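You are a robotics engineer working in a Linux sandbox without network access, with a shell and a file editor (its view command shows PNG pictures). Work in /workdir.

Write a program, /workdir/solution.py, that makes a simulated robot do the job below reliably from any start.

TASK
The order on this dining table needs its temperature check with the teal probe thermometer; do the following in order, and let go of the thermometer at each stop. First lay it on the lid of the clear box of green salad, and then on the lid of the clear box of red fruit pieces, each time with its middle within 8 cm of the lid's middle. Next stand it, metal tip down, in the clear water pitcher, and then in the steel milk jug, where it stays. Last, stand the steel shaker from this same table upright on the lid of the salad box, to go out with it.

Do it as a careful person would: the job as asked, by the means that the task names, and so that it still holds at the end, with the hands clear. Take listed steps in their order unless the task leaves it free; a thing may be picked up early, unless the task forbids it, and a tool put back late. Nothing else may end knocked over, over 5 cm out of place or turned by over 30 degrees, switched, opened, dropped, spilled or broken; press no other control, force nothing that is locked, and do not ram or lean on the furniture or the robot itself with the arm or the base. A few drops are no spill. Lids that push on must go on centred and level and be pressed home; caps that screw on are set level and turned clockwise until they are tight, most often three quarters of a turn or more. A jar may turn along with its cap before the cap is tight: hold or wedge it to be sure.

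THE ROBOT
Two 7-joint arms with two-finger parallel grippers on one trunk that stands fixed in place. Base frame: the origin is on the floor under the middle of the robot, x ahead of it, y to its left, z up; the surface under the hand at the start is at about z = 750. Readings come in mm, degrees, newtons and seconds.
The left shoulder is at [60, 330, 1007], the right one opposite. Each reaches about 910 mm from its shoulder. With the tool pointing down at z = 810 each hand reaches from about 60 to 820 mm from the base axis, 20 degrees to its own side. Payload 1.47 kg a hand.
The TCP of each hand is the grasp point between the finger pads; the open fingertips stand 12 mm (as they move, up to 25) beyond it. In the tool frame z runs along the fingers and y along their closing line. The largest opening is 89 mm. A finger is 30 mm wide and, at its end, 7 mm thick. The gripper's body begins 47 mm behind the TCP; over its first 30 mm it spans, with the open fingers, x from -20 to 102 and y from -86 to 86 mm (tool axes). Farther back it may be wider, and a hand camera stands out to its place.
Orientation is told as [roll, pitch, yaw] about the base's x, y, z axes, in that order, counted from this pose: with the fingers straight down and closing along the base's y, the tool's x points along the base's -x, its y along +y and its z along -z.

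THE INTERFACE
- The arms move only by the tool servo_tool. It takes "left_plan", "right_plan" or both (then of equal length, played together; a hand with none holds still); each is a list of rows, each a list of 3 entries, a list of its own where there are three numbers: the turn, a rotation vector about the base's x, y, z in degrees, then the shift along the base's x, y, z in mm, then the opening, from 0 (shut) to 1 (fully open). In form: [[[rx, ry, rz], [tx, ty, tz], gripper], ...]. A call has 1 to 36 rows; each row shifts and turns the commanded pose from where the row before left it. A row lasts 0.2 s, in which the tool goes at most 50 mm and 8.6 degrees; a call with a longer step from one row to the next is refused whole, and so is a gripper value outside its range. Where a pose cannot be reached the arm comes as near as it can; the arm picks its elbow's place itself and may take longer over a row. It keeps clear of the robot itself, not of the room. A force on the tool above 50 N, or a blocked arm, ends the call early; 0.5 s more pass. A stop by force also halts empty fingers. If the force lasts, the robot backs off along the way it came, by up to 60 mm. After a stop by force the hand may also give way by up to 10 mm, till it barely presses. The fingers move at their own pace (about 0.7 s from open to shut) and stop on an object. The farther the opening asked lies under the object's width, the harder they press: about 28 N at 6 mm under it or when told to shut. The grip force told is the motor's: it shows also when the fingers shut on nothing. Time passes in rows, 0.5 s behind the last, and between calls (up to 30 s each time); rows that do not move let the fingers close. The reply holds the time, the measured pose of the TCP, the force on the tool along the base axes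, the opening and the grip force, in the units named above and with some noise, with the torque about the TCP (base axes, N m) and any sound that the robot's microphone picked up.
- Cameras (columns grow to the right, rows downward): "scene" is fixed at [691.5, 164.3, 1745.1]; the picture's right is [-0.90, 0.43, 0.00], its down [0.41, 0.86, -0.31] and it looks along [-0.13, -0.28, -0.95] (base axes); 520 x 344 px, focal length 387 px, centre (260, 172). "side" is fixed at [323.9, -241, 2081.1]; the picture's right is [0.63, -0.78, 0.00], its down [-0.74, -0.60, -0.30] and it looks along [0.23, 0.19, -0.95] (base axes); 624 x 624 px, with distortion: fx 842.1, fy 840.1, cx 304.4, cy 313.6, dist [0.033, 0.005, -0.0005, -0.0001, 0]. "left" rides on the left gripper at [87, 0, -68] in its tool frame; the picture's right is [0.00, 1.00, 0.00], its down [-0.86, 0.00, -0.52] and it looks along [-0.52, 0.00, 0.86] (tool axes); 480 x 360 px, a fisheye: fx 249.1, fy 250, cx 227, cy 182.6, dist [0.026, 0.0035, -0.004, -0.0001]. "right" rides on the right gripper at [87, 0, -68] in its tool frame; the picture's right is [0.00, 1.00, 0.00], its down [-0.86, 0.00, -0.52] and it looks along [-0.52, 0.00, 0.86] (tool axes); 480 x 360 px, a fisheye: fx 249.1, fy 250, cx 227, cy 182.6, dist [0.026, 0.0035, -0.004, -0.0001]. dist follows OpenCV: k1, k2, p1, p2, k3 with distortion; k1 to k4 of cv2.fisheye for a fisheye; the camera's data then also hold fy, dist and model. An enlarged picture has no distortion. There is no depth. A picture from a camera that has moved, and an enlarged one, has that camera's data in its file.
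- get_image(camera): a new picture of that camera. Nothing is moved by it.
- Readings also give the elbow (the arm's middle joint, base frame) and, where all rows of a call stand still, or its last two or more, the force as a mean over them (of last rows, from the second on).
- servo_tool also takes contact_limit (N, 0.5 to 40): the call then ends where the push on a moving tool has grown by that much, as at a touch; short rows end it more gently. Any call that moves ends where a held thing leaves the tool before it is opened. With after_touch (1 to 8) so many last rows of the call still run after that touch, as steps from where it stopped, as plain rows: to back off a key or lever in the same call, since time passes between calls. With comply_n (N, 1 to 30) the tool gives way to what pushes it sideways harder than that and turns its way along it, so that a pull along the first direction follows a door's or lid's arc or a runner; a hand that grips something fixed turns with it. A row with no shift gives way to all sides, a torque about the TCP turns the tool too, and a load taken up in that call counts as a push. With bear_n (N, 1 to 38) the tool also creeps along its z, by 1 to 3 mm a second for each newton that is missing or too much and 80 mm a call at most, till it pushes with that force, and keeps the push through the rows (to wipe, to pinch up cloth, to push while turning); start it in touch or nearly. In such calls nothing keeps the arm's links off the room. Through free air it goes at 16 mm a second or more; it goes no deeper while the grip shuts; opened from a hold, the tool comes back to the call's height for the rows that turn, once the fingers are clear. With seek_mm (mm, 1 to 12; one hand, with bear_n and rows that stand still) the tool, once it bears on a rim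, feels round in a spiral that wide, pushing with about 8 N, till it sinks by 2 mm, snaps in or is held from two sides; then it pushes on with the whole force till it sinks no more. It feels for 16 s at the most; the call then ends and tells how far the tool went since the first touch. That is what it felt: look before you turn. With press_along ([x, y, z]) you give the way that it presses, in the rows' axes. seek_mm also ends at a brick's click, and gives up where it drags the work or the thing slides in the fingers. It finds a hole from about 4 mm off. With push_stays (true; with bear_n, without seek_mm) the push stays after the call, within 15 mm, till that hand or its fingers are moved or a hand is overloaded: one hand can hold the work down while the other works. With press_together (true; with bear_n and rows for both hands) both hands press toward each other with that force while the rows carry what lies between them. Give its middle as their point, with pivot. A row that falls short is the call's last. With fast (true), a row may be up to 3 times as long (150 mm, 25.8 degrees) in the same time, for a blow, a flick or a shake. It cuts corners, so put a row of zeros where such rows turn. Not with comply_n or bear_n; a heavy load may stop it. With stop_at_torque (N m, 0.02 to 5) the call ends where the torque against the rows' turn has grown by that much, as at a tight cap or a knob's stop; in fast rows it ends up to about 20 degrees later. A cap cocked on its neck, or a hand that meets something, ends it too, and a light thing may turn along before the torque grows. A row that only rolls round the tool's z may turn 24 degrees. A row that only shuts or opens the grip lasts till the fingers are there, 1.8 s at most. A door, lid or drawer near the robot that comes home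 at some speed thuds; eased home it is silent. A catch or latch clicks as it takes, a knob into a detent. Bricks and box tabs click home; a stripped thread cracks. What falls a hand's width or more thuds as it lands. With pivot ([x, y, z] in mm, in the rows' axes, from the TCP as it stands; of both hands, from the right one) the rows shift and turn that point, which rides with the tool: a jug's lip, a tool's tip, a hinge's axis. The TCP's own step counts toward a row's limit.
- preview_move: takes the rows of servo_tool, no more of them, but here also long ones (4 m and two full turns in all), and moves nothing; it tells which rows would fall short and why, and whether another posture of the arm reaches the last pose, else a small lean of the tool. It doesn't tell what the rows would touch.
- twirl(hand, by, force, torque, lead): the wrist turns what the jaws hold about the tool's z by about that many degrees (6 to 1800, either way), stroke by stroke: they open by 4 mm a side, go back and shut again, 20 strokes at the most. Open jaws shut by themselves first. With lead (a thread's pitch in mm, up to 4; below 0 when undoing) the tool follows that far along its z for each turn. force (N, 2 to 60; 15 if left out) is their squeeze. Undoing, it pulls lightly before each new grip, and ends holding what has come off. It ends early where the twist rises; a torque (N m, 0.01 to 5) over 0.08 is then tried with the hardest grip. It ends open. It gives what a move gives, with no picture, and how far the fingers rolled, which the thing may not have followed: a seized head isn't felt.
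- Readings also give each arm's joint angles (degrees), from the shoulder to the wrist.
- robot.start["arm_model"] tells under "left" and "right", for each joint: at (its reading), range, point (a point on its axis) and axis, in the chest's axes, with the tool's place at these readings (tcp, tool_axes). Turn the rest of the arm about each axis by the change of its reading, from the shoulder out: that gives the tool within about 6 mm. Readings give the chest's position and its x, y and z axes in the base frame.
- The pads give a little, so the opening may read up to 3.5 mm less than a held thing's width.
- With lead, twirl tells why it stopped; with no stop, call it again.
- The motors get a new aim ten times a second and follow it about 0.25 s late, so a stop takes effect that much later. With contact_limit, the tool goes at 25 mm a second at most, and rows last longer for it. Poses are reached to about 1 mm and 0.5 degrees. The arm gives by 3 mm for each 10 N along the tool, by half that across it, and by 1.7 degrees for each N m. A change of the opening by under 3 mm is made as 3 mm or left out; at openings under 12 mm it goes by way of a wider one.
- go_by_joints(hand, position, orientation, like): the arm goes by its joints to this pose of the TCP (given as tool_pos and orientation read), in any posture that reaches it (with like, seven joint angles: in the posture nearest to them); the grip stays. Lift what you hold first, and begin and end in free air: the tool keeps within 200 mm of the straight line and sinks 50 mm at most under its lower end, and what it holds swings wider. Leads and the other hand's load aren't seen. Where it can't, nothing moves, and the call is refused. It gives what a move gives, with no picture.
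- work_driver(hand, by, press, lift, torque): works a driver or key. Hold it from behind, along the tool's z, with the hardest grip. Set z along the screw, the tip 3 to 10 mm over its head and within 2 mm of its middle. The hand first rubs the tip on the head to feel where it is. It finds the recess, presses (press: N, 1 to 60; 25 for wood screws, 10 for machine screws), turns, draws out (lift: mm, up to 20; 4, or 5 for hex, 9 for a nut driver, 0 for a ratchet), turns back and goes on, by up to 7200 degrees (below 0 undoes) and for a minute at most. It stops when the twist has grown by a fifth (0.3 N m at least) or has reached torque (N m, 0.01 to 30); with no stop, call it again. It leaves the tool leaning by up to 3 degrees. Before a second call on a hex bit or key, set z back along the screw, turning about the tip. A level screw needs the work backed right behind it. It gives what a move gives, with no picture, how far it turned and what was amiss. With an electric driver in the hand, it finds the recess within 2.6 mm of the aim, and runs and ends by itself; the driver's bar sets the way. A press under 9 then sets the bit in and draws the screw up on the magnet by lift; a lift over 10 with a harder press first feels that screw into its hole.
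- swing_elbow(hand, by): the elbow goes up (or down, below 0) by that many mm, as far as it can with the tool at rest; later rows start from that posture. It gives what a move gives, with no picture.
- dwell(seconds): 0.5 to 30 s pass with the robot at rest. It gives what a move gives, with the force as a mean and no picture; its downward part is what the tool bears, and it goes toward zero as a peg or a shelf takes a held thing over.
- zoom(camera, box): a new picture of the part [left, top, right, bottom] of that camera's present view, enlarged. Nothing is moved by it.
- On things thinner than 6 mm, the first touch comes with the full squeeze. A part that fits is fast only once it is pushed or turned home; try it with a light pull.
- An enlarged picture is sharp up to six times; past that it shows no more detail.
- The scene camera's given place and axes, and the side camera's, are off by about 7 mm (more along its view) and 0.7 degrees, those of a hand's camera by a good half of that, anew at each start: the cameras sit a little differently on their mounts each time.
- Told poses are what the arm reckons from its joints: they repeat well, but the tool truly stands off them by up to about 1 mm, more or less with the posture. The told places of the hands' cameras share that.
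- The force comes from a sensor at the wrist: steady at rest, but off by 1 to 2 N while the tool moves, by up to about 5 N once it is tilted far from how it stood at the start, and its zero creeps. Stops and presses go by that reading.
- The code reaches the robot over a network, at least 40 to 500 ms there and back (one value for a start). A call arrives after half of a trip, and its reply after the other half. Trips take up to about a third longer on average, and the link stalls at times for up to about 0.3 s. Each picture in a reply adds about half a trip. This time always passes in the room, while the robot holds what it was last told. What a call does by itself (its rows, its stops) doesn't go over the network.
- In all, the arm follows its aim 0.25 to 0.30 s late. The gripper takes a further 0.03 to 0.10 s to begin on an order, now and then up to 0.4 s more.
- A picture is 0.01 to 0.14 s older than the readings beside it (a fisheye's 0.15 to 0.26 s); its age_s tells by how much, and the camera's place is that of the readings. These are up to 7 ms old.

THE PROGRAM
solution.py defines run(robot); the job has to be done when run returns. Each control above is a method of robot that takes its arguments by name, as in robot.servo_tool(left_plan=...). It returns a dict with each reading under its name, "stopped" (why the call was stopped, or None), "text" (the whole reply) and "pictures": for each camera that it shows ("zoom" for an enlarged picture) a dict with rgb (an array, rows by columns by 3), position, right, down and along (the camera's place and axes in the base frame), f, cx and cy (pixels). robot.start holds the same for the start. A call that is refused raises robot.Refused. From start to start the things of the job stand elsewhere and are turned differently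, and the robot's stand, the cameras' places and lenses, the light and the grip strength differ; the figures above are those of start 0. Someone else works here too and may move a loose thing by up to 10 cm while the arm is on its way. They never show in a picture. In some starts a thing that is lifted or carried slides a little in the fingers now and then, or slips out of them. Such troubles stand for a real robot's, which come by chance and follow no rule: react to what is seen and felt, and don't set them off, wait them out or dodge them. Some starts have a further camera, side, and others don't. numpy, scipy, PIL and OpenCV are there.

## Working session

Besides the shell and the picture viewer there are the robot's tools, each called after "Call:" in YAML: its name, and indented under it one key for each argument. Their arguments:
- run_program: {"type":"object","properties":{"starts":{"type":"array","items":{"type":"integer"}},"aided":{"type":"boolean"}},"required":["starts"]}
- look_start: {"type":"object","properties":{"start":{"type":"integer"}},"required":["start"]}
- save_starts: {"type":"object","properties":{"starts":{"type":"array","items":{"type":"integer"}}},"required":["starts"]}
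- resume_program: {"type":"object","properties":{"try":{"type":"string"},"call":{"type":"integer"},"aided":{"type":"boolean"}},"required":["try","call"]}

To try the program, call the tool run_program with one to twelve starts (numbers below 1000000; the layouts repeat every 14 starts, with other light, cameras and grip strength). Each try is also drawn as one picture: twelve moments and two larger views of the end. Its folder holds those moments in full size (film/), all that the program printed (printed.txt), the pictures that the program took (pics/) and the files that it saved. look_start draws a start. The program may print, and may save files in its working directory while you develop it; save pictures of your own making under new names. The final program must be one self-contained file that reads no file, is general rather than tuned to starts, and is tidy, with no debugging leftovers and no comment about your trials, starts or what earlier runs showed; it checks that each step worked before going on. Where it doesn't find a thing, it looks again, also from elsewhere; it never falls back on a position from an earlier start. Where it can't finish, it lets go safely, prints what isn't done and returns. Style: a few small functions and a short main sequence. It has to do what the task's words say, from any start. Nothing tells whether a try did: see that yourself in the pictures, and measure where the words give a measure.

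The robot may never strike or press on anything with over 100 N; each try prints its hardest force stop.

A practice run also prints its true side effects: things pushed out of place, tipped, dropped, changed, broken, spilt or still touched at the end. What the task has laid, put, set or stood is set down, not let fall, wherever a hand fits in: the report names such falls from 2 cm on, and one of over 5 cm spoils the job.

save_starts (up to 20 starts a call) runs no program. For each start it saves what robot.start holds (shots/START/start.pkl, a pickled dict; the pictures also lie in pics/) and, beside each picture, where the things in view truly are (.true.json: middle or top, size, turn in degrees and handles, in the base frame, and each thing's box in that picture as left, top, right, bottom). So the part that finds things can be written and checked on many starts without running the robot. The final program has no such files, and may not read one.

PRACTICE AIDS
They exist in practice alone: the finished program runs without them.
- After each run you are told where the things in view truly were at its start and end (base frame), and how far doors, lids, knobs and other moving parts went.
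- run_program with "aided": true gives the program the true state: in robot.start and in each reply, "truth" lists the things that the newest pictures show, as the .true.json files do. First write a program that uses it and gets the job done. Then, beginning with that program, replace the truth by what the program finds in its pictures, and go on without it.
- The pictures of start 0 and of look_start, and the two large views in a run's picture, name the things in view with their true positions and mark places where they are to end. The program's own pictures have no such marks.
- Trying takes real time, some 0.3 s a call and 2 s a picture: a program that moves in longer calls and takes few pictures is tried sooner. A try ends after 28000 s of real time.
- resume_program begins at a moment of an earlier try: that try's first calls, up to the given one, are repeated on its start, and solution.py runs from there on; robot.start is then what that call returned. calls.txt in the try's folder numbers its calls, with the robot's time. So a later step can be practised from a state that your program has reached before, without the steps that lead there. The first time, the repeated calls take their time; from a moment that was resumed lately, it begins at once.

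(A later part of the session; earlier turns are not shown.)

```bash
cd /workdir && for s in 76 77 78 79 80 81 82 83; do echo == $s; sed -n '/DROP/,$p' runs/027_start$s/notes.txt | grep -vE "find (salad|fruit|water|milk|therm)|still True|placed True" | cut -c1-125 | uniq -w 22 | head -24; done
```

```text
== 76
    DROP tilted [543.9, -34.9, 859.0, 112.4, -38.0]
    find shaker [11, 12, 13] [511.0, 20.8, 782.0, 296.9, 90.0] ev [1.44, 0.19, 0.0] err [-19.0, 38.8, -46.0, 0.0, -3.0] BAD (
shaker -> salad box: None t=80 (0.1s)
shaker -> table: ('left', [511.0, 20.8, 782.0, -63.1, 0.0], [0.0, 0.0, 0.0, 0.0, 90.0]) t=98 (23.8s)
    find shaker [14, 15, 16] None (1.8s)
  pick False width 88.8 (18.2s)
    find shaker [17, 18, 19] None (1.9s)
    find shaker [20, 22, 24, 21, 23, 25] [512.3, 22.9, 782.0, 296.3, 90.0] ev [0.85, 0.38, 1.25, 0.85, 0.06, 0.37] err [-17.7
shaker -> salad box: None t=134 (0.1s)
shaker -> table: ('left', [512.3, 22.9, 782.0, -63.7, 15.0], [0.0, 0.0, 0.0, 0.0, 75.0]) t=160 (13.0s)
    find shaker [27, 28, 29] [517.3, 26.0, 782.0, 289.8, 90.0] ev [0.6, 0.83, 0.23] err [-12.7, 44.0, -46.0, 0.0, -3.0] BAD (
  pick True width 62.8 (40.0s)
  carry [536.4, -83.9, 782.0, 270.0, 90.0] width 62.8 (6.7s)
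  lower True off [0.8, -0.6, 0.1, 0.2, 0.0] (15.2s)
    find shaker [34, 35, 36] [541.0, -84.2, 782.0, 270.8, 90.0] ev [1.0, 0.5, 0.0] err [-0.0, 45.8, -46.0, 0.0, -3.0] BAD (1.
  placed False (0.0s)
shaker -> salad box: ('right', [541.0, -84.2, 782.0, 90.8, -30.0], [0.0, 0.0, 0.0, 0.0, -60.0]) t=209 (24.3s)
    find shaker [37, 38, 39] [540.1, -84.6, 782.0, 272.9, 90.0] ev [1.0, 1.04, 0.65] err [-0.9, 45.4, -46.0, 0.0, -3.0] BAD (
  pick True width 63.2 (37.6s)
  carry [690.0, 53.7, 919.0, 30.0, 0.0] width 63.2 (13.1s)
    SLID [7.3, 0.3, -0.0, -1.1, 25.3] (0.7s)
  carry [690.0, 53.7, 919.0, 30.0, 0.0] width 63.2 (10.4s)
  lower True off [0.0, -0.0, 8.0, 0.2, -0.4] (13.4s)
    find shaker [47, 48, 49] [692.1, 49.2, 919.0, 0.0, 0.0] ev [0.74, 1.84, 1.06] err [2.1, 0.2, 0.0, 0.0, 0.0] (0.4s)
== 77
    DROP tilted [735.6, -145.1, 859.0, 258.4, -38.0]
    find shaker [11, 12, 13] [740.7, -67.4, 859.0, 0.0, 0.0] ev [0.63, 1.09, 1.49] err [0.7, -1.4, 0.0, 0.0, 0.0] (0.4s)
shaker -> salad box: ('right', [740.1, -67.7, 860.9, 30.0, 20.0], [-0.0, 0.0, 2.0, 0.0, -20.0]) t=94 (17.0s)
    find shaker [14, 15, 16] [741.0, -67.6, 859.0, 0.0, 0.0] ev [0.63, 1.76, 1.12] err [1.0, -1.6, 0.0, 0.0, 0.0] (0.3s)
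  pick True width 63.1 (30.1s)
  carry [665.7, 109.8, 919.0, 40.0, 0.0] width 63.1 (8.1s)
  lower True off [0.5, 0.2, 0.2, 0.0, 0.2] (16.2s)
    find shaker [21, 22, 23] [666.4, 110.9, 919.0, 0.0, 0.0] ev [0.72, 1.71, 1.03] err [1.4, -0.1, 0.0, 0.0, 0.0] (0.4s)
    find shaker [24, 25, 26] [669.7, 108.9, 919.0, 0.0, 0.0] ev [1.16, 0.08, 1.15] err [4.7, -2.1, 0.0, 0.0, 0.0] (0.4s)
== 78
    DROP tilted [391.3, -57.0, 859.0, 77.1, -38.0]
    find shaker [11, 12, 13] [403.2, 22.5, 782.0, 258.0, 90.0] ev [1.34, 0.32, 0.7] err [11.2, 43.5, -46.0, 0.0, -3.0] BAD (1
shaker -> salad box: None t=82 (0.1s)
shaker -> table: ('left', [403.2, 22.5, 782.0, -102.0, 15.0], [0.0, 0.0, 0.0, 0.0, 75.0]) t=100 (25.0s)
    find shaker [14, 15, 16] [405.0, 66.8, 859.0, 0.0, 0.0] ev [0.54, 0.41, 0.0] err [13.0, 87.8, 31.0, 0.0, -93.0] BAD (0.4s
  pick False width 88.8 (16.9s)
    find shaker [17, 18, 19] [405.2, 67.0, 859.0, 0.0, 0.0] ev [0.54, 0.4, 0.0] err [13.2, 88.0, 31.0, 0.0, -93.0] BAD (0.4s)
shaker -> salad box: ('left', [405.0, 67.3, 861.0, -60.0, 10.0], [-0.0, 0.0, 2.0, 0.0, -10.0]) t=120 (20.2s)
    find shaker [20, 21, 22] [401.8, 23.3, 782.0, 259.6, 90.0] ev [0.62, 0.61, 0.67] err [9.8, 44.3, -46.0, 0.0, -3.0] BAD (1
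  pick False width 88.8 (13.9s)
    find shaker [23, 24, 25] [402.2, 23.7, 782.0, 259.1, 90.0] ev [0.57, 0.62, 0.65] err [10.2, 44.7, -46.0, 0.0, -3.0] BAD (
shaker -> salad box: None t=124 (0.1s)
shaker -> table: ('left', [402.2, 23.7, 782.0, -100.9, 30.0], [0.0, 0.0, 0.0, 0.0, 60.0]) t=138 (19.7s)
    find shaker [26, 27, 28] [401.9, 24.7, 782.0, 259.2, 90.0] ev [0.64, 0.75, 0.37] err [9.9, 45.7, -46.0, 0.0, -3.0] BAD (1
  pick True width 62.8 (41.6s)
  carry [560.6, -61.3, 782.0, 270.0, 90.0] width 62.8 (15.7s)
  lower True off [0.0, -0.3, 2.9, 0.2, 0.0] (14.3s)
    find shaker [33, 34, 35] [570.8, -70.6, 782.0, 280.0, 90.0] ev [0.63, 0.0, 0.62] err [-6.2, 46.4, -46.0, 0.0, -3.0] BAD (
  placed False (0.0s)
    find shaker [36, 38, 40, 37, 39, 41] [548.0, -8.9, 859.0, 0.0, 0.0] ev [0.68, 0.24, -0.0, 0.0, 0.06, 0.0] err [-29.0, 108
shaker -> salad box: ('left', [547.7, -8.7, 861.0, -30.0, 10.0], [-0.0, 0.0, 2.0, 0.0, -10.0]) t=225 (11.1s)
    find shaker [43, 44, 45] [572.5, -71.2, 782.0, 277.7, 90.0] ev [0.53, 0.0, 0.45] err [-4.5, 45.8, -46.0, 0.0, -3.0] BAD (
  pick False width 88.8 (12.1s)
    find shaker [46, 47, 48] [572.0, -71.0, 782.0, 277.8, 90.0] ev [0.51, 0.0, 0.46] err [-5.0, 46.0, -46.0, 0.0, -3.0] BAD (
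== 79
    DROP tilted [514.5, 122.6, 859.0, 87.3, -38.0]
    find shaker [24, 25, 26] [521.7, 57.4, 859.0, 0.0, 0.0] ev [0.8, 1.27, 0.65] err [0.7, -2.6, 0.0, 0.0, 0.0] (0.4s)
shaker -> salad box: ('left', [521.4, 57.6, 861.0, -30.0, 10.0], [-0.0, 0.0, 2.0, 0.0, -10.0]) t=141 (25.1s)
    find shaker [27, 28, 29] [522.0, 60.7, 859.0, 0.0, 0.0] ev [1.52, 1.3, 0.14] err [1.0, 0.7, 0.0, 0.0, 0.0] (0.3s)
  pick True width 63.6 (30.4s)
  carry [634.3, 163.5, 919.0, 340.0, 0.0] width 63.6 (8.4s)
  lower True off [0.3, -0.4, 0.5, 0.2, 0.1] (16.3s)
    find shaker [34, 35, 36] [634.5, 164.5, 919.0, 0.0, 0.0] ev [1.46, 0.16, 0.17] err [0.5, 1.5, 0.0, 0.0, 0.0] (0.4s)
    find shaker [37, 38, 39] [637.1, 164.9, 919.0, 0.0, 0.0] ev [1.22, 0.1, 1.11] err [3.1, 1.9, 0.0, 0.0, 0.0] (0.4s)
== 80
    DROP tilted [701.1, 145.0, 859.0, 44.9, 38.0]
    find shaker [11, 12, 13] [748.5, 189.3, 859.0, 0.0, 0.0] ev [1.23, 1.1, 0.78] err [2.5, -0.7, 0.0, 0.0, 0.0] (0.4s)
shaker -> salad box: ('left', [747.8, 189.5, 860.9, -15.0, 20.0], [-0.0, 0.0, 2.0, 0.0, -20.0]) t=91 (24.1s)
    find shaker [14, 15, 16] [746.3, 191.1, 859.0, 0.0, 0.0] ev [1.63, 0.1, 0.33] err [0.3, 1.1, 0.0, 0.0, 0.0] (0.6s)
  pick True width 63.3 (28.8s)
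  carry [566.8, 66.0, 919.0, 330.0, 0.0] width 63.3 (9.1s)
  lower True off [-0.6, 0.4, 0.5, 0.1, 0.2] (14.4s)
    find shaker [21, 22, 23] [567.3, 67.2, 919.0, 0.0, 0.0] ev [1.75, 0.08, 0.63] err [1.3, 1.2, 0.0, 0.0, 0.0] (0.4s)
    find shaker [24, 25, 26] [568.4, 67.0, 919.0, 0.0, 0.0] ev [0.79, 0.07, 1.06] err [2.4, 1.0, 0.0, 0.0, 0.0] (0.4s)
== 81
    DROP tilted [591.7, 59.4, 859.0, 313.3, -38.0]
    move left short by [3.2, -1.8, 6.4, -0.0, 0.0] None 88.8 t 77.6
    find shaker [11, 12, 13] None (1.8s)
    find shaker [14, 16, 18, 15, 17, 19] [647.2, -24.0, 782.0, 125.0, 90.0] ev [0.97, 0.91, 0.73, 0.51, 0.48, 0.53] err [26.2
shaker -> salad box: None t=108 (0.0s)
shaker -> table: None t=108 (0.0s)
    find shaker [21, 23, 25, 22, 24, 26] [647.3, -24.0, 782.0, 124.6, 90.0] ev [0.99, 0.96, 0.72, 0.53, 0.52, 0.54] err [26.3
shaker -> salad box: None t=148 (0.0s)
shaker -> table: None t=148 (0.0s)
    find shaker [28, 30, 32, 29, 31, 33] [647.3, -24.1, 782.0, 125.0, 90.0] ev [0.95, 0.96, 0.8, 0.54, 0.51, 0.57] err [26.3,
shaker -> salad box: None t=188 (0.0s)
shaker -> table: None t=188 (0.0s)
== 82
    DROP tilted [776.7, 144.6, 859.0, 228.9, -38.0]
    find shaker [11, 12, 13] [809.9, 173.8, 859.0, 0.0, 0.0] ev [0.52, 0.17, 1.64] err [3.9, 1.8, 0.0, 0.0, 0.0] (0.4s)
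shaker -> salad box: ('left', [808.9, 174.0, 860.7, -15.0, 30.0], [0.0, -0.0, 2.0, 0.0, -30.0]) t=91 (17.0s)
    find shaker [14, 15, 16] [807.4, 172.7, 859.0, 0.0, 0.0] ev [1.85, 0.17, 0.3] err [1.4, 0.7, 0.0, 0.0, 0.0] (0.4s)
  pick True width 62.9 (30.5s)
  carry [642.7, 140.2, 919.0, 340.0, 0.0] width 62.9 (9.4s)
  lower True off [0.1, -0.4, 0.2, 0.2, 0.2] (17.0s)
    find shaker [21, 22, 23] [643.4, 140.5, 919.0, 0.0, 0.0] ev [1.81, 0.06, 0.41] err [1.4, 0.5, 0.0, 0.0, 0.0] (0.6s)
    find shaker [24, 25, 26] [646.3, 139.7, 919.0, 0.0, 0.0] ev [0.8, 0.06, 1.45] err [4.3, -0.3, 0.0, 0.0, 0.0] (0.4s)
== 83
    DROP tilted [388.8, -91.0, 859.0, 319.6, 38.0]
    find shaker [11, 12, 13] [326.3, -41.7, 782.0, 323.4, 90.0] ev [0.33, 0.38, 0.09] err [-34.7, 23.3, -57.0, 0.0, 8.0] BAD 
shaker -> salad box: ('right', [326.3, -41.7, 782.0, 143.4, -30.0], [0.0, 0.0, 0.0, 0.0, -60.0]) t=108 (23.5s)
    find shaker [14, 15, 16] [324.7, -42.3, 782.0, 322.1, 90.0] ev [0.25, 0.16, 0.17] err [-36.3, 22.7, -57.0, 0.0, 8.0] BAD 
    move right short by [1.0, -1.6, -4.2, -0.2, -0.3] stopped in row 10 (right hand): the force on the tool changed by as muc
  pick False width 88.8 (46.5s)
    find shaker [17, 18, 19] [325.6, -41.9, 782.0, 321.7, 90.0] ev [0.23, 0.19, 0.16] err [-35.4, 23.1, -57.0, 0.0, 9.0] BAD 
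shaker -> salad box: ('left', [325.6, -41.9, 782.0, -38.3, 60.0], [0.0, 0.0, 0.0, 0.0, 30.0]) t=148 (29.7s)
    find shaker [20, 21, 22] [327.4, -33.0, 782.0, 319.2, 90.0] ev [0.3, 0.69, 0.31] err [-33.6, 32.0, -57.0, 0.0, 9.0] BAD (
    still False [23] (0.1s)
  pick False width 88.8 (52.4s)
    find shaker [24, 25, 26] [329.0, -30.8, 782.0, 316.1, 90.0] ev [0.24, 0.76, 0.21] err [-32.0, 34.2, -57.0, 0.0, 8.0] BAD 
shaker -> salad box: ('right', [329.0, -30.8, 782.0, 136.1, -30.0], [0.0, 0.0, 0.0, 0.0, -60.0]) t=192 (29.1s)
    find shaker [27, 28, 29] [332.2, -33.7, 782.0, 314.2, 90.0] ev [0.17, 0.21, 0.14] err [-28.8, 31.3, -57.0, 0.0, 8.0] BAD 
    move right short by [1.2, -1.7, -4.4, -0.0, -0.2] stopped in row 10 (right hand): the force on the tool changed by as muc
  pick False width 88.8 (44.5s)
    find shaker [30, 31, 32] [331.7, -33.8, 782.0, 314.4, 90.0] ev [0.17, 0.25, 0.16] err [-29.3, 31.2, -57.0, 0.0, 9.0] BAD 
    find shaker [33, 35, 37, 34, 36, 38] [324.5, -33.5, 782.0, 318.7, 90.0] ev [0.25, 0.04, 0.33, 0.51, 0.01, 0.59] err [-36.
shaker -> salad box: ('right', [324.5, -33.5, 782.0, -41.3, 60.0], [0.0, 0.0, 0.0, 0.0, 30.0]) t=273 (16.1s)
    find shaker [40, 41, 42] [327.4, -41.2, 782.0, 321.4, 90.0] ev [0.38, 0.47, 0.14] err [-33.6, 23.8, -57.0, 0.0, 9.0] BAD 
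  pick True width 62.4 (46.5s)
  carry [604.0, 79.1, 919.0, 150.0, 0.0] width 62.4 (26.4s)
  lower True off [0.2, -0.5, 5.3, -0.1, 0.2] (16.0s)
    find shaker [47, 48, 49] [601.9, 67.5, 919.0, 0.0, 0.0] ev [0.8, 0.4, 1.6] err [-2.1, -3.5, 0.0, 0.0, 0.0] (0.4s)
```

```bash
cd /workdir && wc -l main.py && diff main.py main_v26.py && sed -n 1,330p main.py
```

```text
883 main.py
"""Temperature check of a table order: lay and stand the thermometer at four stops, then set the shaker on the salad.

A pose is (x, y, z, azimuth, tilt) in mm and degrees: its z axis leans by tilt from straight down toward the azimuth,
and its y axis stays level. The z axis runs along a hand's fingers, from the thermometer's grip to its tip, and down
through all other things. Their origins are the middle of the grip, of the shaker's cap, of a lid and of a rim.
"""
import cv2
import numpy as np
from scipy.spatial.transform import Rotation

THINGS = "salad box", "fruit box", "shaker", "water pitcher", "milk jug", "thermometer"
SALAD, FRUIT, SHAKER, PITCHER, JUG, PROBE = THINGS
ASIDE, EDGEWISE, TOPPLED = "table", "thermometer on its narrow side", "shaker on its side"
SHAPES = {name: [name] for name in (*THINGS, TOPPLED)} | {PROBE: [PROBE, EDGEWISE]}
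STEPS = [(PROBE, SALAD), (PROBE, FRUIT), (PROBE, PITCHER), (PROBE, JUG), (SHAKER, SALAD)]

TABLE, LID = 750.0, 810.0
VESSEL = {PITCHER: (52.0, 60.0, 160.0), JUG: (51.0, 49.0, 150.0)}  # radius of foot, radius of rim, height
TIP = 180.0  # from the middle of the thermometer's grip to its tip
REST = {PROBE: 10.0, EDGEWISE: 16.0, SHAKER: 109.0, TOPPLED: 32.0}  # height of the origin over what the thing rests on
WIDE = 88.9
OPEN = {PROBE: 54.0, SHAKER: WIDE}
HELD = {PROBE: (1.5, 37.0), SHAKER: (55.0, 69.0)}
LOAD = {PROBE: np.array([(0, 0, z, 17) for z in (-40, -15, 15, 40)] + [(0, 0, z, 4) for z in range(70, 181, 22)], float),
        SHAKER: np.array([(0, 0, 0, 33), (0, 0, 45, 33), (0, 0, 80, 40)], float)}  # as balls: x, y, z, radius

SIDE = {"left": 1, "right": -1}
REACH = 636.0  # from shoulder to wrist
STATION = (350, 450, 1120, -50, 62)  # hand poses are the left hand's; the right one mirrors them
LOOKOUTS = [[(400, 200, 1160, 0, 25), (650, 170, 1130, 0, 33), STATION],
            [(480, 320, 1150, -25, 35), (720, 260, 1110, -15, 40), (350, 150, 1170, 0, 15), STATION]]


class Trouble(Exception):
    """The job can't go on."""


# ---------------------------------------------------------------- poses

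def unit(v):
    return v / (np.linalg.norm(v, axis=-1, keepdims=True) + 1e-9)


def grid(*ranges):
    return np.stack(np.meshgrid(*ranges, indexing="ij"), -1).reshape(-1, len(ranges)).astype(float)


def heading(degrees):
    return np.stack([np.cos(np.radians(degrees)), np.sin(np.radians(degrees))], -1)


def wrap(degrees, middle=0.0):
    return (degrees - middle + 180) % 360 - 180 + middle


def apart(a, b):
    return np.linalg.norm(a[..., :2] - b[..., :2], axis=-1)


def axes(pose):
    (c, s), (ct, st) = (np.moveaxis(heading(pose[..., k]), -1, 0) for k in (3, 4))
    return np.stack([np.stack(v, -1) for v in ((ct * c, ct * s, st), (s, -c, 0 * c), (st * c, st * s, -ct))], -1)


def place_points(pose, local):
    return pose[..., None, :3] + local @ np.swapaxes(axes(pose), -1, -2)


def compose(pose, offset):
    offset = np.asarray(offset, float)
    return np.concatenate([pose[..., :3] + (axes(pose) @ offset[..., :3, None])[..., 0], pose[..., 3:] + offset[..., 3:]], -1)


def along(pose, distance):
    return compose(pose, [0, 0, distance, 0, 0])


def raised(pose, height):
    return pose + [0, 0, height, 0, 0]


def relative(pose, other):
    return np.array([*(other - pose)[:3] @ axes(pose), *(other - pose)[3:]])


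def holding(thing, hold):
    """The pose of a hand that has the thing at the offset hold."""
    return compose(thing - [0, 0, 0, *hold[3:]], [*-hold[:3], 0, 0])


def flipped(pose):
    """The same pose, rolled half a turn about its z axis."""
    return pose * [1, 1, 1, 1, -1] + [0, 0, 0, 180, 0]


def line(way, step):
    """Poses along the way, at most step mm and step / 4 degrees apart."""
    poses = [way[0]]
    for a, b in zip(way, way[1:]):
        length = max(np.linalg.norm((b - a)[:3]), 4 * np.linalg.norm((b - a)[3:]))
        poses += list(np.linspace(a, b, int(length / step) + 2)[1:])
    return np.array(poses)


def stands(pose):
    return np.abs(pose[..., 4]) < 65


def is_caught(pose):
    """Whether an upright thermometer hangs with its tip off the bottom."""
    return stands(pose) and along(pose, TIP)[2] > TABLE + 25


# ---------------------------------------------------------------- seeing

def edge(a, b, count, face=(0, 0, 1), other=(0, 0, -1), rounding=0.0):
    """Rows of an outline: a point, its direction, the normals of the two faces that meet there, and their rounding."""
    a, b = np.array(a, float), np.array(b, float)
    return [[*(a + (b - a) * (i + 0.5) / count), *unit(b - a), *face, *other, rounding] for i in range(count)]


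def polyline(corners, count):
    return [row for a, b in zip(corners, corners[1:]) for row in edge(a, b, count)]


def ring(radius, depth, end=None):
    """A circle that shows all round, or one on a solid cylinder: round its top (end = -1), its side (0) or its foot (1)."""
    return [[radius * c, radius * s, depth, -s, c, 0, *((0, 0, 1, 0, 0, -1) if end is None else (c, s, 0, 0, 0, end)), 0]
            for c, s in heading(np.arange(0, 360, 15))]


def rod(a, b, radius, count):
    across = np.array([0, 1.0, 0])
    up = np.cross(unit(np.subtract(b, a)), across)
    return [row for i, j in grid([-1, 1], [-1, 1]) for row in edge(a, b, count, i * across, j * up, radius)]


def block(half, rounding, counts):
    half, e = np.subtract(half, rounding), np.eye(3)
    faces = [(k, i * e[k - 1], j * e[k - 2]) for k in range(3) for i, j in grid([-1, 1], [-1, 1])]
    return [row for k, a, b in faces for row in edge((a + b - e[k]) * half, (a + b + e[k]) * half, counts[k], a, b, rounding)]


def disc(radius, depth):
    return np.array(ring(radius, depth))[::2, :3]


FINGER = np.array([(15, 52.8, -22), (15, 51.8, 0), (15, 51.8, 11.8), (15, 44.6, 11.8), (-14, 44.5, 11.6), (-14, 44.5, -25)])
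FINGERS = polyline(FINGER, 6) + polyline(FINGER * [1, -1, 1], 6)
STEM = rod((0, 0, 58), (0, 0, 176), 2, 8)
NECK = rod((0, 0, 60), (0, 0, 100), 2, 6)
HANDLE = rod((62, 0, 19), (95, 0, 23), 8, 5) + rod((103.5, 0, 50), (103.5, 0, 100), 7.5, 4)
SQUARE = polyline([(53, 53, 7), (-53, 53, 7), (-53, -53, 7), (53, -53, 7), (53, 53, 7)], 8)
CONTENTS = grid([-27, 0, 27], [-27, 0, 27], [30])
CAP = ring(30.6, -14, -1) + ring(29.5, 6, 0)
BELLY = ring(33, 109, 1) + [row for z in range(30, 91, 10) for row in rod((0, 0, z - 5), (0, 0, z + 5), 21 + z / 6, 1)]
OUTLINE = {SALAD: SQUARE, FRUIT: SQUARE, SHAKER: CAP, TOPPLED: CAP + BELLY,
           PITCHER: ring(59, 11) + ring(58, 24) + ring(51, 101), JUG: ring(45.5, 3),
           PROBE: block((8.6, 15, 54.3), 5.5, (2, 4, 6)) + rod((0, 0, 58), (0, 0, 176), 2, 3),
           EDGEWISE: block((15, 8.6, 54.3), 5.5, (4, 2, 6)) + rod((0, 0, 58), (0, 0, 176), 2, 3)}
GRIP = np.linspace(-48, 48, 6)
# A colour with the points that show it, then a colour with the points that should not show it.
COLOURED = {SALAD: [("green", CONTENTS), ("green", disc(85, 30))], FRUIT: [("red", CONTENTS), ("green", CONTENTS)],
            SHAKER: [("dark", disc(23, -10)), ("dark", disc(42, -10))],
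            TOPPLED: [("dark", disc(20, -5)), ("dark", grid([0], [-45, 45], [-50, -25, 0]))],
            PROBE: [("teal", grid([0], [-9, 9], GRIP)), ("teal", grid([0], [-26, 26], [-40, 0, 40]))],
            EDGEWISE: [("teal", grid([-8, 8], [0], GRIP)), ("teal", grid([0], [-26, 26], [-40, 0, 40]))]}
SURE = {SALAD: 0.55, FRUIT: 0.55, SHAKER: 0.9, PITCHER: 1.7, JUG: 1.7, PROBE: 0.9}  # least evidence for a find
LIKELY = {SALAD: 0.17, FRUIT: 0.45, SHAKER: 0.9, PITCHER: 0.9, JUG: 1.2}  # and for a move, if the old place is bare


def blur(image, sigma):
    return cv2.GaussianBlur(image, (0, 0), sigma)


def ramp(value, low, high):
    return np.clip((value - low) / (high - low), 0, 1).astype(np.float32)


class View:
    """A picture with its camera, the directions of its edges and maps of the things' colours."""

    def __init__(self, picture, shift=np.zeros(3)):
        self.picture, self.frame = picture, np.array([picture[k] for k in ("right", "down", "along")], float)
        self.eye = picture["position"] + shift @ self.frame
        rgb = blur(picture["rgb"].astype(np.float32), 0.7)
        gx, gy = (cv2.Sobel(np.log(rgb + 25), -1, *order) for order in ((1, 0), (0, 1)))
        xx, yy, xy = (blur((a * b).sum(2), 0.7) for a, b in ((gx, gx), (gy, gy), (gx, gy)))
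        self.edges = np.dstack([yy - xx, -2 * xy]) / (blur(xx + yy, 2) + 3 * np.median(xx + yy) + 1e-6)[..., None]
        grey = rgb.mean(2)
        low, high = np.percentile(grey[grey < 245], [65, 95])
        r, g, b = np.moveaxis(rgb / np.median(rgb[(grey >= low) & (grey <= high)], 0), -1, 0)
        self.colours = {"teal": ramp((np.minimum(g, 1.15 * b) - r) / (g + 0.05), 0.12, 0.3),
                        "green": ramp((np.minimum(g, 3 * g - 2 * r) - b) / (g + 0.05), 0.15, 0.35),
                        "red": ramp((r - np.maximum(g, b)) / (r + 0.05), 0.15, 0.35), "dark": ramp(g, 0.7, 0.5)}

    def project(self, points):
        x, y, z = np.moveaxis(((points - self.eye) @ self.frame.T).astype(np.float32), -1, 0)
        p, r = self.picture, np.hypot(x, y) + 1e-6
        fisheye = p.get("model") == "fisheye"
        angle = np.arctan2(r, z) if fisheye else r / np.maximum(z, 1)
        terms = list(p.get("dist", []))[:4 if fisheye else 2]
        scale = angle * np.polyval(np.float32(terms[::-1] + [1]), angle * angle) / r
        return np.stack([p["cx"] + p["f"] * scale * x, p["cy"] + p.get("fy", p["f"]) * scale * y], -1).astype(np.float32)

    def edge_match(self, outline, poses):
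        """How well the picture's edges follow the outline, for each of the poses."""
        points, runs, face, other, rounding = np.split(np.array(outline), [3, 6, 9, 12], 1)
        rays = np.einsum("nji,nj->ni", axes(poses), self.eye - poses[:, :3])[:, None] - points
        shown = (np.einsum("nki,ki->nk", rays, face) > 0) != (np.einsum("nki,ki->nk", rays, other) > 0)
        if rounding.any():
            out = unit(np.cross(runs, rays))
            points = points + rounding * out * np.sign((out * (face + other)).sum(-1, keepdims=True))
        pixels = self.project(place_points(poses, points))
        a, b = np.moveaxis(unit(self.project(place_points(poses, points + runs)) - pixels), -1, 0)
        edges = cv2.remap(self.edges, pixels, None, cv2.INTER_LINEAR)
        return ((edges[..., 0] * (a * a - b * b) + edges[..., 1] * 2 * a * b) * shown).sum(1) / np.maximum(shown.sum(1), 1)

    def colour_match(self, shape, poses):
        share, wrong = (cv2.remap(self.colours[c], self.project(place_points(poses, points)), None, cv2.INTER_LINEAR).mean(1)
                        for c, points in COLOURED[shape])
        return np.maximum(share - 0.8 * wrong, 0)

    def match(self, shape, poses):
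        edges = self.edge_match(OUTLINE[shape], poses)
        return self.colour_match(shape, poses) * (edges + 0.25) if shape in COLOURED else edges

    def stem_match(self, shape, poses):
        """How well the thermometer's stem shows as a line with no edges beside it, as far as its grip is in view."""
        left, stem, right = (self.edge_match(STEM + NECK, compose(poses, [0, y, 0, 0, 0])) for y in (-7, 0, 7))
        return (stem - (left + right) / 2) * np.minimum(self.match(shape, poses), 0.6)


def total(views, measure, what, poses):
    """A measure of the poses, summed over the views."""
    poses = np.atleast_2d(poses)
    return np.concatenate([sum(measure(v, what, poses[i:i + 2000]) for v in views) for i in range(0, len(poses), 2000)])


def climb(score, spread, rounds=14, count=200):
    """The offset with the best score, found by drawing ever closer samples."""
    random = np.random.default_rng(0)
    mean, steps = np.zeros(len(spread)), np.diag(spread)
    for _ in range(rounds):
        tries = mean + random.standard_normal((count, len(steps))) @ steps
        best = tries[np.argsort(-score(tries))[:count // 10]]
        mean, steps = best.mean(0), (best - mean) / np.sqrt(len(best))
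    return mean


def camera_shift(view, score, step):
    """How far a camera sits off its told place. score rates shifts of what it sees."""
    rate = lambda shifts: score(np.pad(-shifts @ view.frame, ((0, 0), (0, 2))))
    shifts = step * grid(range(-13, 14), range(-13, 14), range(-18, 19, 2))
    start = shifts[np.argmax(rate(shifts))]
    return start + climb(lambda d: rate(start + d), [step, step, 2 * step])


def hand_camera_shift(pictures):
    """From the open fingers, which stay dark in the brightest of several pictures. The hand stands at pose zero."""
    ahead, right = unit(np.array([-0.5175, 0, -0.8557])), np.array([0, -1.0, 0])
    view = View(dict(pictures[0], rgb=np.max([p["rgb"] for p in pictures], 0), position=np.array([86.5, 0, 68]),
                     right=right, down=np.cross(ahead, right), along=ahead))
    return camera_shift(view, lambda moves: view.edge_match(FINGERS, moves), 1.0)


def scene_camera_shift(picture, world):
    view = View(picture)
    return camera_shift(view, lambda moves: sum(view.match(name, at + moves) for name, at in world.items()), 3.5)


def leaning_in(vessel, at):
    """Poses of a thermometer that leans on the rim, with its tip on the bottom or caught higher up on the far wall."""
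    caught, radius = at * [1, 1, 1, 0, 0] + grid([0], [0], [6], range(0, 360, 10), range(40, 65, 6)), VESSEL[vessel][1] - 2
    caught[:, :2] -= radius * heading(caught[:, 3])
    caught = compose(caught, np.outer(2 * radius / heading(caught[:, 4])[:, 1] - TIP, [0, 0, 1, 0, 0]))
    return np.vstack([spots(PROBE, vessel, at, 3)[:36], caught])


def guesses(name, world, span):
    """The poses in which a thing might rest: anywhere on the table, or within span of where it was."""
    step = 5 if name in (PITCHER, JUG, SHAKER) else 10
    xs, ys = range(230, 1020, step), range(-470, 471, step)
    near, tops = range(-50, 51, step), {n: at * [1, 1, 1, 0, 0] for n, at in world.items()}
    boxes, vessels, in_the_way = [b for b in (SALAD, FRUIT) if b in world], [v for v in VESSEL if v in world], []
    if name == PROBE:
        on_rim = grid(near, near, [REST[name]], range(0, 180, 20), [90])
        poses = np.vstack([grid(xs, ys, [TABLE + 10, TABLE + 40, LID + 10], range(0, 180, 20), [90])] +
                          [tops[v] + on_rim for v in vessels] + [leaning_in(v, world[v]) for v in vessels])
    elif name in (SHAKER, TOPPLED):
        turns = ([0], [0]) if name == SHAKER else (range(0, 360, 15), [90])
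        on_lid, in_the_way = grid(near, near, [REST[name]], *turns), vessels
        poses = np.vstack([grid(xs, ys, [TABLE + REST[name]], *turns)] + [tops[b] + on_lid for b in boxes])
    else:
        poses = grid(xs, ys, *(([TABLE + VESSEL[name][2]], [0]) if name in VESSEL else ([LID], [0, 30, 60])), [0])
        in_the_way = set(boxes + vessels) - {name}
    for other in in_the_way:
        poses = poses[apart(poses, world[other]) > 85]
    return poses[apart(poses, world[name]) < span] if span else poses


def grounded(pose):
    """A tilted thermometer's pose at the height where its lower end is on the table."""
    low = np.minimum(along(pose, TIP)[..., 2:3] - 5, along(pose, -50)[..., 2:3] - 10)
    return pose + (TABLE - low) * [0, 0, 1, 0, 0]


def refine(views, shape, pose, spread, settle=np.asarray):
    return settle(compose(pose, climb(lambda d: total(views, View.match, shape, settle(compose(pose, d))), spread)))


def fit_lying(views, shape, guess):
    """A thermometer near the guess: flat on the table, a lid or a rim, or leaning with one end on the table."""
    flat = refine(views, shape, raised(guess, REST[shape] - REST[PROBE]), [0, 5, 6, 10, 0])
    ends = [refine(views, shape, flat + [0, 0, 0, turn, 0], [0, 3, 3, 3, 0]) for turn in (0, 180)]
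    flat = ends[np.argmax(total(views, View.stem_match, shape, ends))]
    leaning = refine(views, shape, flat, [8, 2, 4, 2, 10])
    level, tilted = total(views, View.match, shape, [flat, leaning])
    if abs(leaning[4] - 90) > 9 and abs(leaning - grounded(leaning))[2] < 12 and tilted > 1.3 * level:
        return leaning
    support = guess[2] - REST[PROBE] if guess[2] > LID else TABLE
    return refine(views, shape, raised(flat, support + REST[shape] - flat[2]), [0, 2, 2, 1, 0])


def fit(views, shape, guess):
    """The pose near the guess that suits the views best."""
    if shape in VESSEL:
        turned = refine(views, shape, guess, [3, 3, 0, 0, 0]) + grid([0], [0], [0], range(0, 360, 2), [0])
        return turned[np.argmax(total(views, View.edge_match, HANDLE, turned))]
    if shape == TOPPLED:
```

```bash
cd /workdir && sed -n 330,640p main.py
```

```text
    if shape == TOPPLED:
        return refine(views, shape, guess, [0, 6, 6, 10, 0])
    if shape not in SHAPES[PROBE]:
        return refine(views, shape, guess, [6, 6, 0, 0 if shape == SHAKER else 15, 0])
    if is_caught(guess):
        return refine(views, shape, refine(views, shape, guess, [5, 6, 6, 8, 4]), [2, 2, 2, 2, 2])
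    if stands(guess):
        return refine(views, shape, refine(views, shape, guess, [4, 6, 0, 8, 2], grounded), [2, 2, 0, 2, 1], grounded)
    return fit_lying(views, shape, guess)


def find(views, name, world, span=None, least=SURE):
    """The pose of a thing, or None if the views don't show it well enough."""
    poses, best, evidence = guesses(name, world, span), None, least[name]
    if name in COLOURED:
        colour = total(views, View.colour_match, name, poses)
        poses = poses[np.argsort(colour)[-2000:]]
    scores = np.max([total(views, View.match, shape, poses) for shape in SHAPES[name]], 0)
    for _ in range(4):
        guess = poses[np.argmax(scores)]
        scores[np.linalg.norm((poses - guess) * [1, 1, 1, 0, 1], axis=1) < 25] = -1
        for shape in SHAPES[name]:
            pose = fit(views, shape, guess)
            score = total(views, View.match, shape, pose)[0] * (0.8 if name == PROBE and is_caught(guess) else 1)
            if score > evidence:
                best, evidence = pose, score
    if best is None and name == SHAKER and least is SURE:
        return find(views, TOPPLED, world, None, {TOPPLED: 0.8 * np.sqrt(len(views))})
    return best


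# ---------------------------------------------------------------- planning

def fingertip(width):
    """How far the fingers reach past the grasp point at this opening."""
    return 25 - 13 * ((width - 15) / 74) ** 2


def hand_balls(width):
    t, y = fingertip(width), width / 2
    pair = [(x, y + 5, t - 6, 7) for x in (-9, 9)] + [(x, y + 7, t - z, 8) for x in (-8, 8) for z in (18, 32)]
    pair += [(0, y + 10, t - 46, 16), (0, 41 + 0.37 * width, t - 74, 13), (0, 27, -72, 28), (0, 22, -110, 35), (0, 15, -148, 40)]
    single = [(0, 0, -190, 45), (0, 0, -235, 48), (-45, 0, -103, 25), (95, 0, -84, 20), (62, 0, -108, 12)]
    return np.array(pair + [(x, -y, z, r) for x, y, z, r in pair] + single, float)


def posts(world, skip):
    """The things as upright cones: x, y, radius at the foot, radius at the top, height of the top."""
    cones = []
    for name, at in world.items():
        if name in skip:
            continue
        if name in VESSEL:
            cones.append((*at[:2], 58 if name == JUG else VESSEL[name][0], VESSEL[name][1], at[2]))
            cones += [(*(at[:2] + d * heading(at[3])), 14, 14, at[2] - 8) for d in (75, 102)]
        elif name in LOAD:
            cones += [(*p[:2], r, r, p[2] + min(r, 22)) for p, r in zip(place_points(at, LOAD[name][:, :3]), LOAD[name][:, 3])]
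        else:
            cones += [(*at[:2], 55, 55, LID)] + [(*(at[:2] + 56 * heading(at[3] + a)), 18, 18, LID) for a in (45, 135, 225, 315)]
    return np.array(cones)


def gap(points, radii, cones):
    """The least room between a set of balls and the cones."""
    x, y, foot, rim, top = cones.T
    p = points[..., None, :]
    out = np.hypot(p[..., 0] - x, p[..., 1] - y) - foot - (rim - foot) * np.clip((p[..., 2] - TABLE) / (top - TABLE), 0, 1)
    up = p[..., 2] - top
    distance = np.hypot(np.maximum(out, 0), np.maximum(up, 0)) + np.minimum(np.maximum(out, up), 0)
    return (distance.min(-1) - radii).min(-1)


def hand_gap(hand, pose, width, cones):
    balls = hand_balls(width)
    return np.minimum(gap(place_points(pose, balls[:, :3]), balls[:, 3], cones), gap(wrist(hand, pose)[..., None, :], 58, cones))


def load_gap(name, pose, cones):
    return gap(place_points(pose, LOAD[name][:, :3]), LOAD[name][:, 3], cones)


def shoulder(hand):
    return np.array([60.0, 330.0 * SIDE[hand], 1007.0])


def bearing(hand, pose):
    out = pose[..., :2] - shoulder(hand)[:2]
    return np.degrees(np.arctan2(out[..., 1], out[..., 0]))


def unwound(hand, pose):
    """The pose with the azimuth that twists the wrist least."""
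    return np.array([*pose[:3], wrap(pose[3], bearing(hand, pose)), pose[4]])


def mirrored(hand, pose):
    return np.array(pose, float) * [1, SIDE[hand], 1, SIDE[hand], 1]


def wrist(hand, pose):
    z, flange = axes(pose)[..., 2], along(pose, -247)[..., :3]
    out = flange - shoulder(hand)
    return flange - 76 * unit(out - z * (out * z).sum(-1, keepdims=True))


def stretch(hand, pose):
    return np.linalg.norm(wrist(hand, pose) - shoulder(hand), axis=-1)


def overhead(hand, pose, z):
    """The pose raised to z if it is lower, and drawn in as far as the arm's length asks."""
    options = raised(pose, max(z - pose[2], 0)) - np.outer(np.arange(0, 400, 10), [*heading(bearing(hand, pose)), 0, 0, 0])
    return options[np.argmax(stretch(hand, options) <= max(REACH - 20, stretch(hand, pose) + 0.1))]


def merit(hand, pose, room):
    """How good a pose is for the arm, given the room around the hand; -inf where it won't do."""
    reach, twist, tilt = stretch(hand, pose), np.abs(wrap(pose[..., 3] - bearing(hand, pose))), pose[..., 4]
    score = (np.minimum(room, 40) + 2 * np.minimum(room, 15) - 0.6 * np.maximum(reach - 580, 0)
             - 0.2 * np.maximum(300 - reach, 0) - 0.0015 * twist ** 2 - 0.01 * (tilt - 15) ** 2)
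    return np.where((room > 2) & (reach > 190) & (reach < REACH) & (twist < 160) & (tilt > -31) & (tilt < 61), score, -np.inf)


def grasps(name, at):
    """Ways to take a thing: its pose, rolled to suit the hand, the hand's pose, and a bonus."""
    if name == SHAKER and stands(at):
        for yaw, tilt in grid(range(0, 360, 15), range(0, 61, 10)):
            yield np.array([*at[:3], yaw, 0]), along(np.array([*at[:3], yaw, tilt]), -2), 0
        return
    for thing in (at, flipped(at)):
        if name == SHAKER:
            for tilt in range(-30, 61, 15):
                yield thing, np.array([*thing[:4], tilt]), 0
        elif stands(at):
            for turn in range(-30, 31, 10):
                yield thing, along(compose(thing, [0, 0, -38, 0, turn]), -12), -0.2 * abs(turn)
        else:
            for tilt, offset in grid(range(-10, 51, 5), [-38, -25, -10, 10, 25, 40, 48, 80, 105, 130, 160]):
                (c, s), spot, by_stem = heading(tilt), along(thing, offset), offset > 55
                rise = fingertip(32) * c + 15 * abs(s) - 7
                x, y = spot[:2] - 0.5 * (rise - 3) * s / c * heading(thing[3])
                yield thing, np.array([x, y, spot[2] + rise, thing[3], tilt]), -0.1 * abs(offset - 5) - 200 * by_stem


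def spots(name, target, at, margin=18):
    """The poses in which a thing can be left at the target. In a vessel the tip keeps a margin from the wall."""
    poses = at * [1, 1, 1, 0, 0] + grid([0], [0], [REST[name]], range(0, 360, 10), [0])
    if name == SHAKER:
        return np.vstack([poses, poses + [0, 0, REST[TOPPLED] - REST[SHAKER], 0, 90]]) if target == ASIDE else poses
    if target in VESSEL:
        foot, rim, height = VESSEL[target]
        span, rise = foot - margin + rim - 9, height - 6
        poses[:, :2] += (foot - margin) * heading(poses[:, 3])
        poses[:, 2], poses[:, 4] = TABLE + 5, np.degrees(np.arctan2(span, rise) - np.arcsin(10 / np.hypot(span, rise)))
    poses = along(poses, -TIP) if target in VESSEL else along(poses + [0, 0, 0, 0, 90], -20)
    return np.vstack([poses, flipped(poses)])


def clear_shift(name, pose):
    """The straight way from where a thing rests to free air."""
    z = axes(pose)[..., 2]
    out = np.concatenate([-90 * z[..., :2], np.broadcast_to([182.0, 0, 0], z.shape)], -1)
    return np.where((name == PROBE) & stands(pose)[..., None], out, [0, 0, 45.0, 0, 0])


def approach(hand, grip):
    ready = along(grip, -90)
    return [overhead(hand, ready, 1000), ready, grip]


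def free_places(world, name):
    """Some open places on the table, between the other things."""
    others = np.array([at for n, at in world.items() if n != name])
    places = np.random.default_rng(0).dirichlet(np.full(len(others), 0.5), 60) @ others * [1, 1, 0, 0, 0] + [0, 0, TABLE, 0, 0]
    return places[np.argsort(-gap(places[:, None, :3], 0, posts(world, [name])))[:12]]


def placings(world, hand, name, target, hold):
    """The spots at the target, with their scores for a hand that has the thing at the offset hold."""
    if target == ASIDE:
        goals = np.vstack([spots(name, target, place)[::3] for place in free_places(world, name)])
    else:
        goals = spots(name, target, world[target])
    ends, cones = holding(goals, hold), posts(world, [name] if target in VESSEL else [name, target])
    room = np.min([hand_gap(hand, p, OPEN[name], cones) for p in (ends, along(ends, -60))], 0)
    score = merit(hand, ends, np.minimum(room, load_gap(name, goals, posts(world, [name, target])) + 10))
    score[stretch(hand, ends + clear_shift(name, goals)) > REACH] = -np.inf
    ahead = np.where(goals[:, 4:] < 0, flipped(goals), goals)
    if target in VESSEL:  # lean it so that the grip stands over the middle of the table
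        inward = np.mean(list(world.values()), 0)[:2] - world[target][:2]
        score += 15 * (goals[:, 4] > 0) - 0.04 * heading(ahead[:, 3]) @ inward
    elif name == PROBE and target != SALAD:  # lay it so that it can next be taken by its end and stood up
        near, again = "left" if world[PITCHER][1] > 0 else "right", compose(ahead, [21, 0, -47, 0, -45])
        score += 0.7 * np.maximum(merit(near, again, hand_gap(near, again, OPEN[name], cones)), -50)
    elif target == ASIDE:  # stand the shaker up, or lay it so that it can be stood up next
        again = goals - [0, 0, 0, 0, 30]
        score += np.where(stands(goals), 100, np.maximum(merit(hand, again, hand_gap(hand, again, OPEN[name], cones)), -50))
    return goals, score


def plans(world, name, target):
    """The grasps from which the thing can be put at the target, best first: hand, hand's pose, hold."""
    at, found = world[name], []
    cones = posts(world, [name] + [n for n, top in world.items() if not stands(at) and apart(top, at) < 70 and at[2] > top[2]])
    for hand in SIDE:
        for thing, grip, bonus in grasps(name, at):
            hold, grip = relative(grip, thing), unwound(hand, grip)
            way = line(approach(hand, grip) + [grip + clear_shift(name, thing)], 30)
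            score = bonus + merit(hand, grip, hand_gap(hand, way, OPEN[name], cones).min())
            if np.isfinite(score) and stretch(hand, way).max() < REACH:
                found.append((score + placings(world, hand, name, target, hold)[1].max(), hand, grip, hold))
    return [plan[1:] for plan in sorted(found, key=lambda plan: -plan[0]) if np.isfinite(plan[0])]


def carry_way(world, hand, name, hold, start, hover):
    """The lowest way from start to hover that keeps hand and load clear, else the least tight one, or None."""
    cones = np.vstack([posts(world, [name]), [600, 0, 2000, 2000, TABLE + 1]])
    best, least_lack = None, 12
    for turn_late, up, down in sorted(np.ndindex(2, 9, 9), key=lambda k: (k[0], sum(k))):
        first, last = overhead(hand, start, start[2] + 25 * up), overhead(hand, hover, hover[2] + 25 * down)
        way = [start, first] + [np.array([*last[:3], *first[3:]])] * turn_late + [last, hover]
        path = line(way, 12)
        room = np.minimum(hand_gap(hand, path, 60, cones), load_gap(name, compose(path, hold), cones))
        need = np.min([room[k] - 3 + 0.2 * apart(path, path[k]) for k in (0, -1)], 0)
        lack = max(np.max(np.minimum(need, 25) - room), 0)
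        if lack < least_lack and stretch(hand, path).max() < REACH + 2:
            best, least_lack = way[1:], lack
    return best


def is_placed(world, name, target):
    at, place = world[name], world[target]
    if target in VESSEL:
        return stands(at) and apart(along(at, TIP), place) < 65 and not is_caught(at)
    level = abs(at[2] - LID - REST[name]) < 10 and abs(at[4] - (90 if name == PROBE else 0)) < 10
    return level and (apart(along(at, 62.5), place) < 65 if name == PROBE else apart(at, place) < 25)


# ---------------------------------------------------------------- moving

class Rig:
    """The robot's arms and cameras, in terms of poses and views."""

    def __init__(self, robot):
        self.robot, self.state = robot, robot.start
        self.opening = {hand: 1.0 for hand in SIDE}
        self.shifts = {}

    def picture(self, camera):
        return self.robot.get_image(camera=camera)["pictures"][camera]

    def view(self, camera):
        return View(self.picture(camera), self.shifts[camera])

    def look(self):
        return [self.view(camera) for camera in self.shifts]

    def rotation(self, hand):
        return Rotation.from_euler("xyz", self.state[hand + "_orientation"], degrees=True).as_matrix() * [-1, 1, -1]

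    def pose(self, hand):
        r = self.rotation(hand)
        yaw = np.degrees(np.arctan2(r[0, 1], -r[1, 1]))
        tilt = np.degrees(np.arctan2(r[:2, 2] @ heading(yaw), -r[2, 2]))
        return unwound(hand, np.array([*self.state[hand + "_tool_pos"], yaw, tilt]))

    def is_at(self, hand, pose, slack=4):
        return np.abs(unwound(hand, pose) - self.pose(hand)).max() < slack

    def holds(self, hand, name):
        return HELD[name][0] < self.state[hand + "_width"] < HELD[name][1] and "left the tool" not in str(self.state["stopped"])

    def rows(self, hand, way, step):
        path = line([self.pose(hand)] + [unwound(hand, pose) for pose in way], step)
        frames = np.array([self.rotation(hand), *axes(path[1:])])
        turns = Rotation.from_matrix(frames[1:] @ np.swapaxes(frames[:-1], 1, 2)).as_rotvec(degrees=True)
        return [[turn.tolist(), shift.tolist(), self.opening[hand]] for turn, shift in zip(turns, np.diff(path[:, :3], axis=0))]

    def reaches(self, hand, *way):
        rows = next(r for r in (self.rows(hand, way, step) for step in (30, 45, 70, 110, 200)) if len(r) <= 36)
        return "fall short" not in self.robot.preview_move(**{hand + "_plan": rows})["text"]

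    def move(self, hand, *way, step=25, touch=None):
        """Go along the way, with touch only till the push grows by that many newtons. Tells whether the hand arrived."""
        rows = self.rows(hand, way, min(step, 10) if touch else step)
        for i in range(0, len(rows), 36):
            self.state = self.robot.servo_tool(**{hand + "_plan": rows[i:i + 36]}, **({"contact_limit": touch} if touch else {}))
            if self.state["stopped"]:
                return False
        return self.is_at(hand, way[-1])

    def attempt(self, control, **arguments):
        try:
            self.state = control(**arguments)
        except self.robot.Refused:
            return False
        return True

    def fly(self, hand, pose):
        """Bring an empty hand to the pose, high over everything and in the arm's plain posture."""
        now, high = self.pose(hand), unwound(hand, overhead(hand, pose, 1100))
        if self.is_at(hand, pose):
            return True
        if now[2] < 1070:
            self.move(hand, overhead(hand, now, 1000), overhead(hand, now, 1100))
        side = float(bearing(hand, high))
        angles = Rotation.from_matrix(axes(high) * [-1, 1, -1]).as_euler("xyz", degrees=True)
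        self.attempt(self.robot.go_by_joints, hand=hand, position=high[:3].tolist(), orientation=angles.tolist(),
                     like=[-SIDE[hand] * side, 0, 0, 100, 0, 60, side - float(high[3])])
        return self.is_at(hand, pose) or self.reaches(hand, high, pose) and self.move(hand, high, pose)
```

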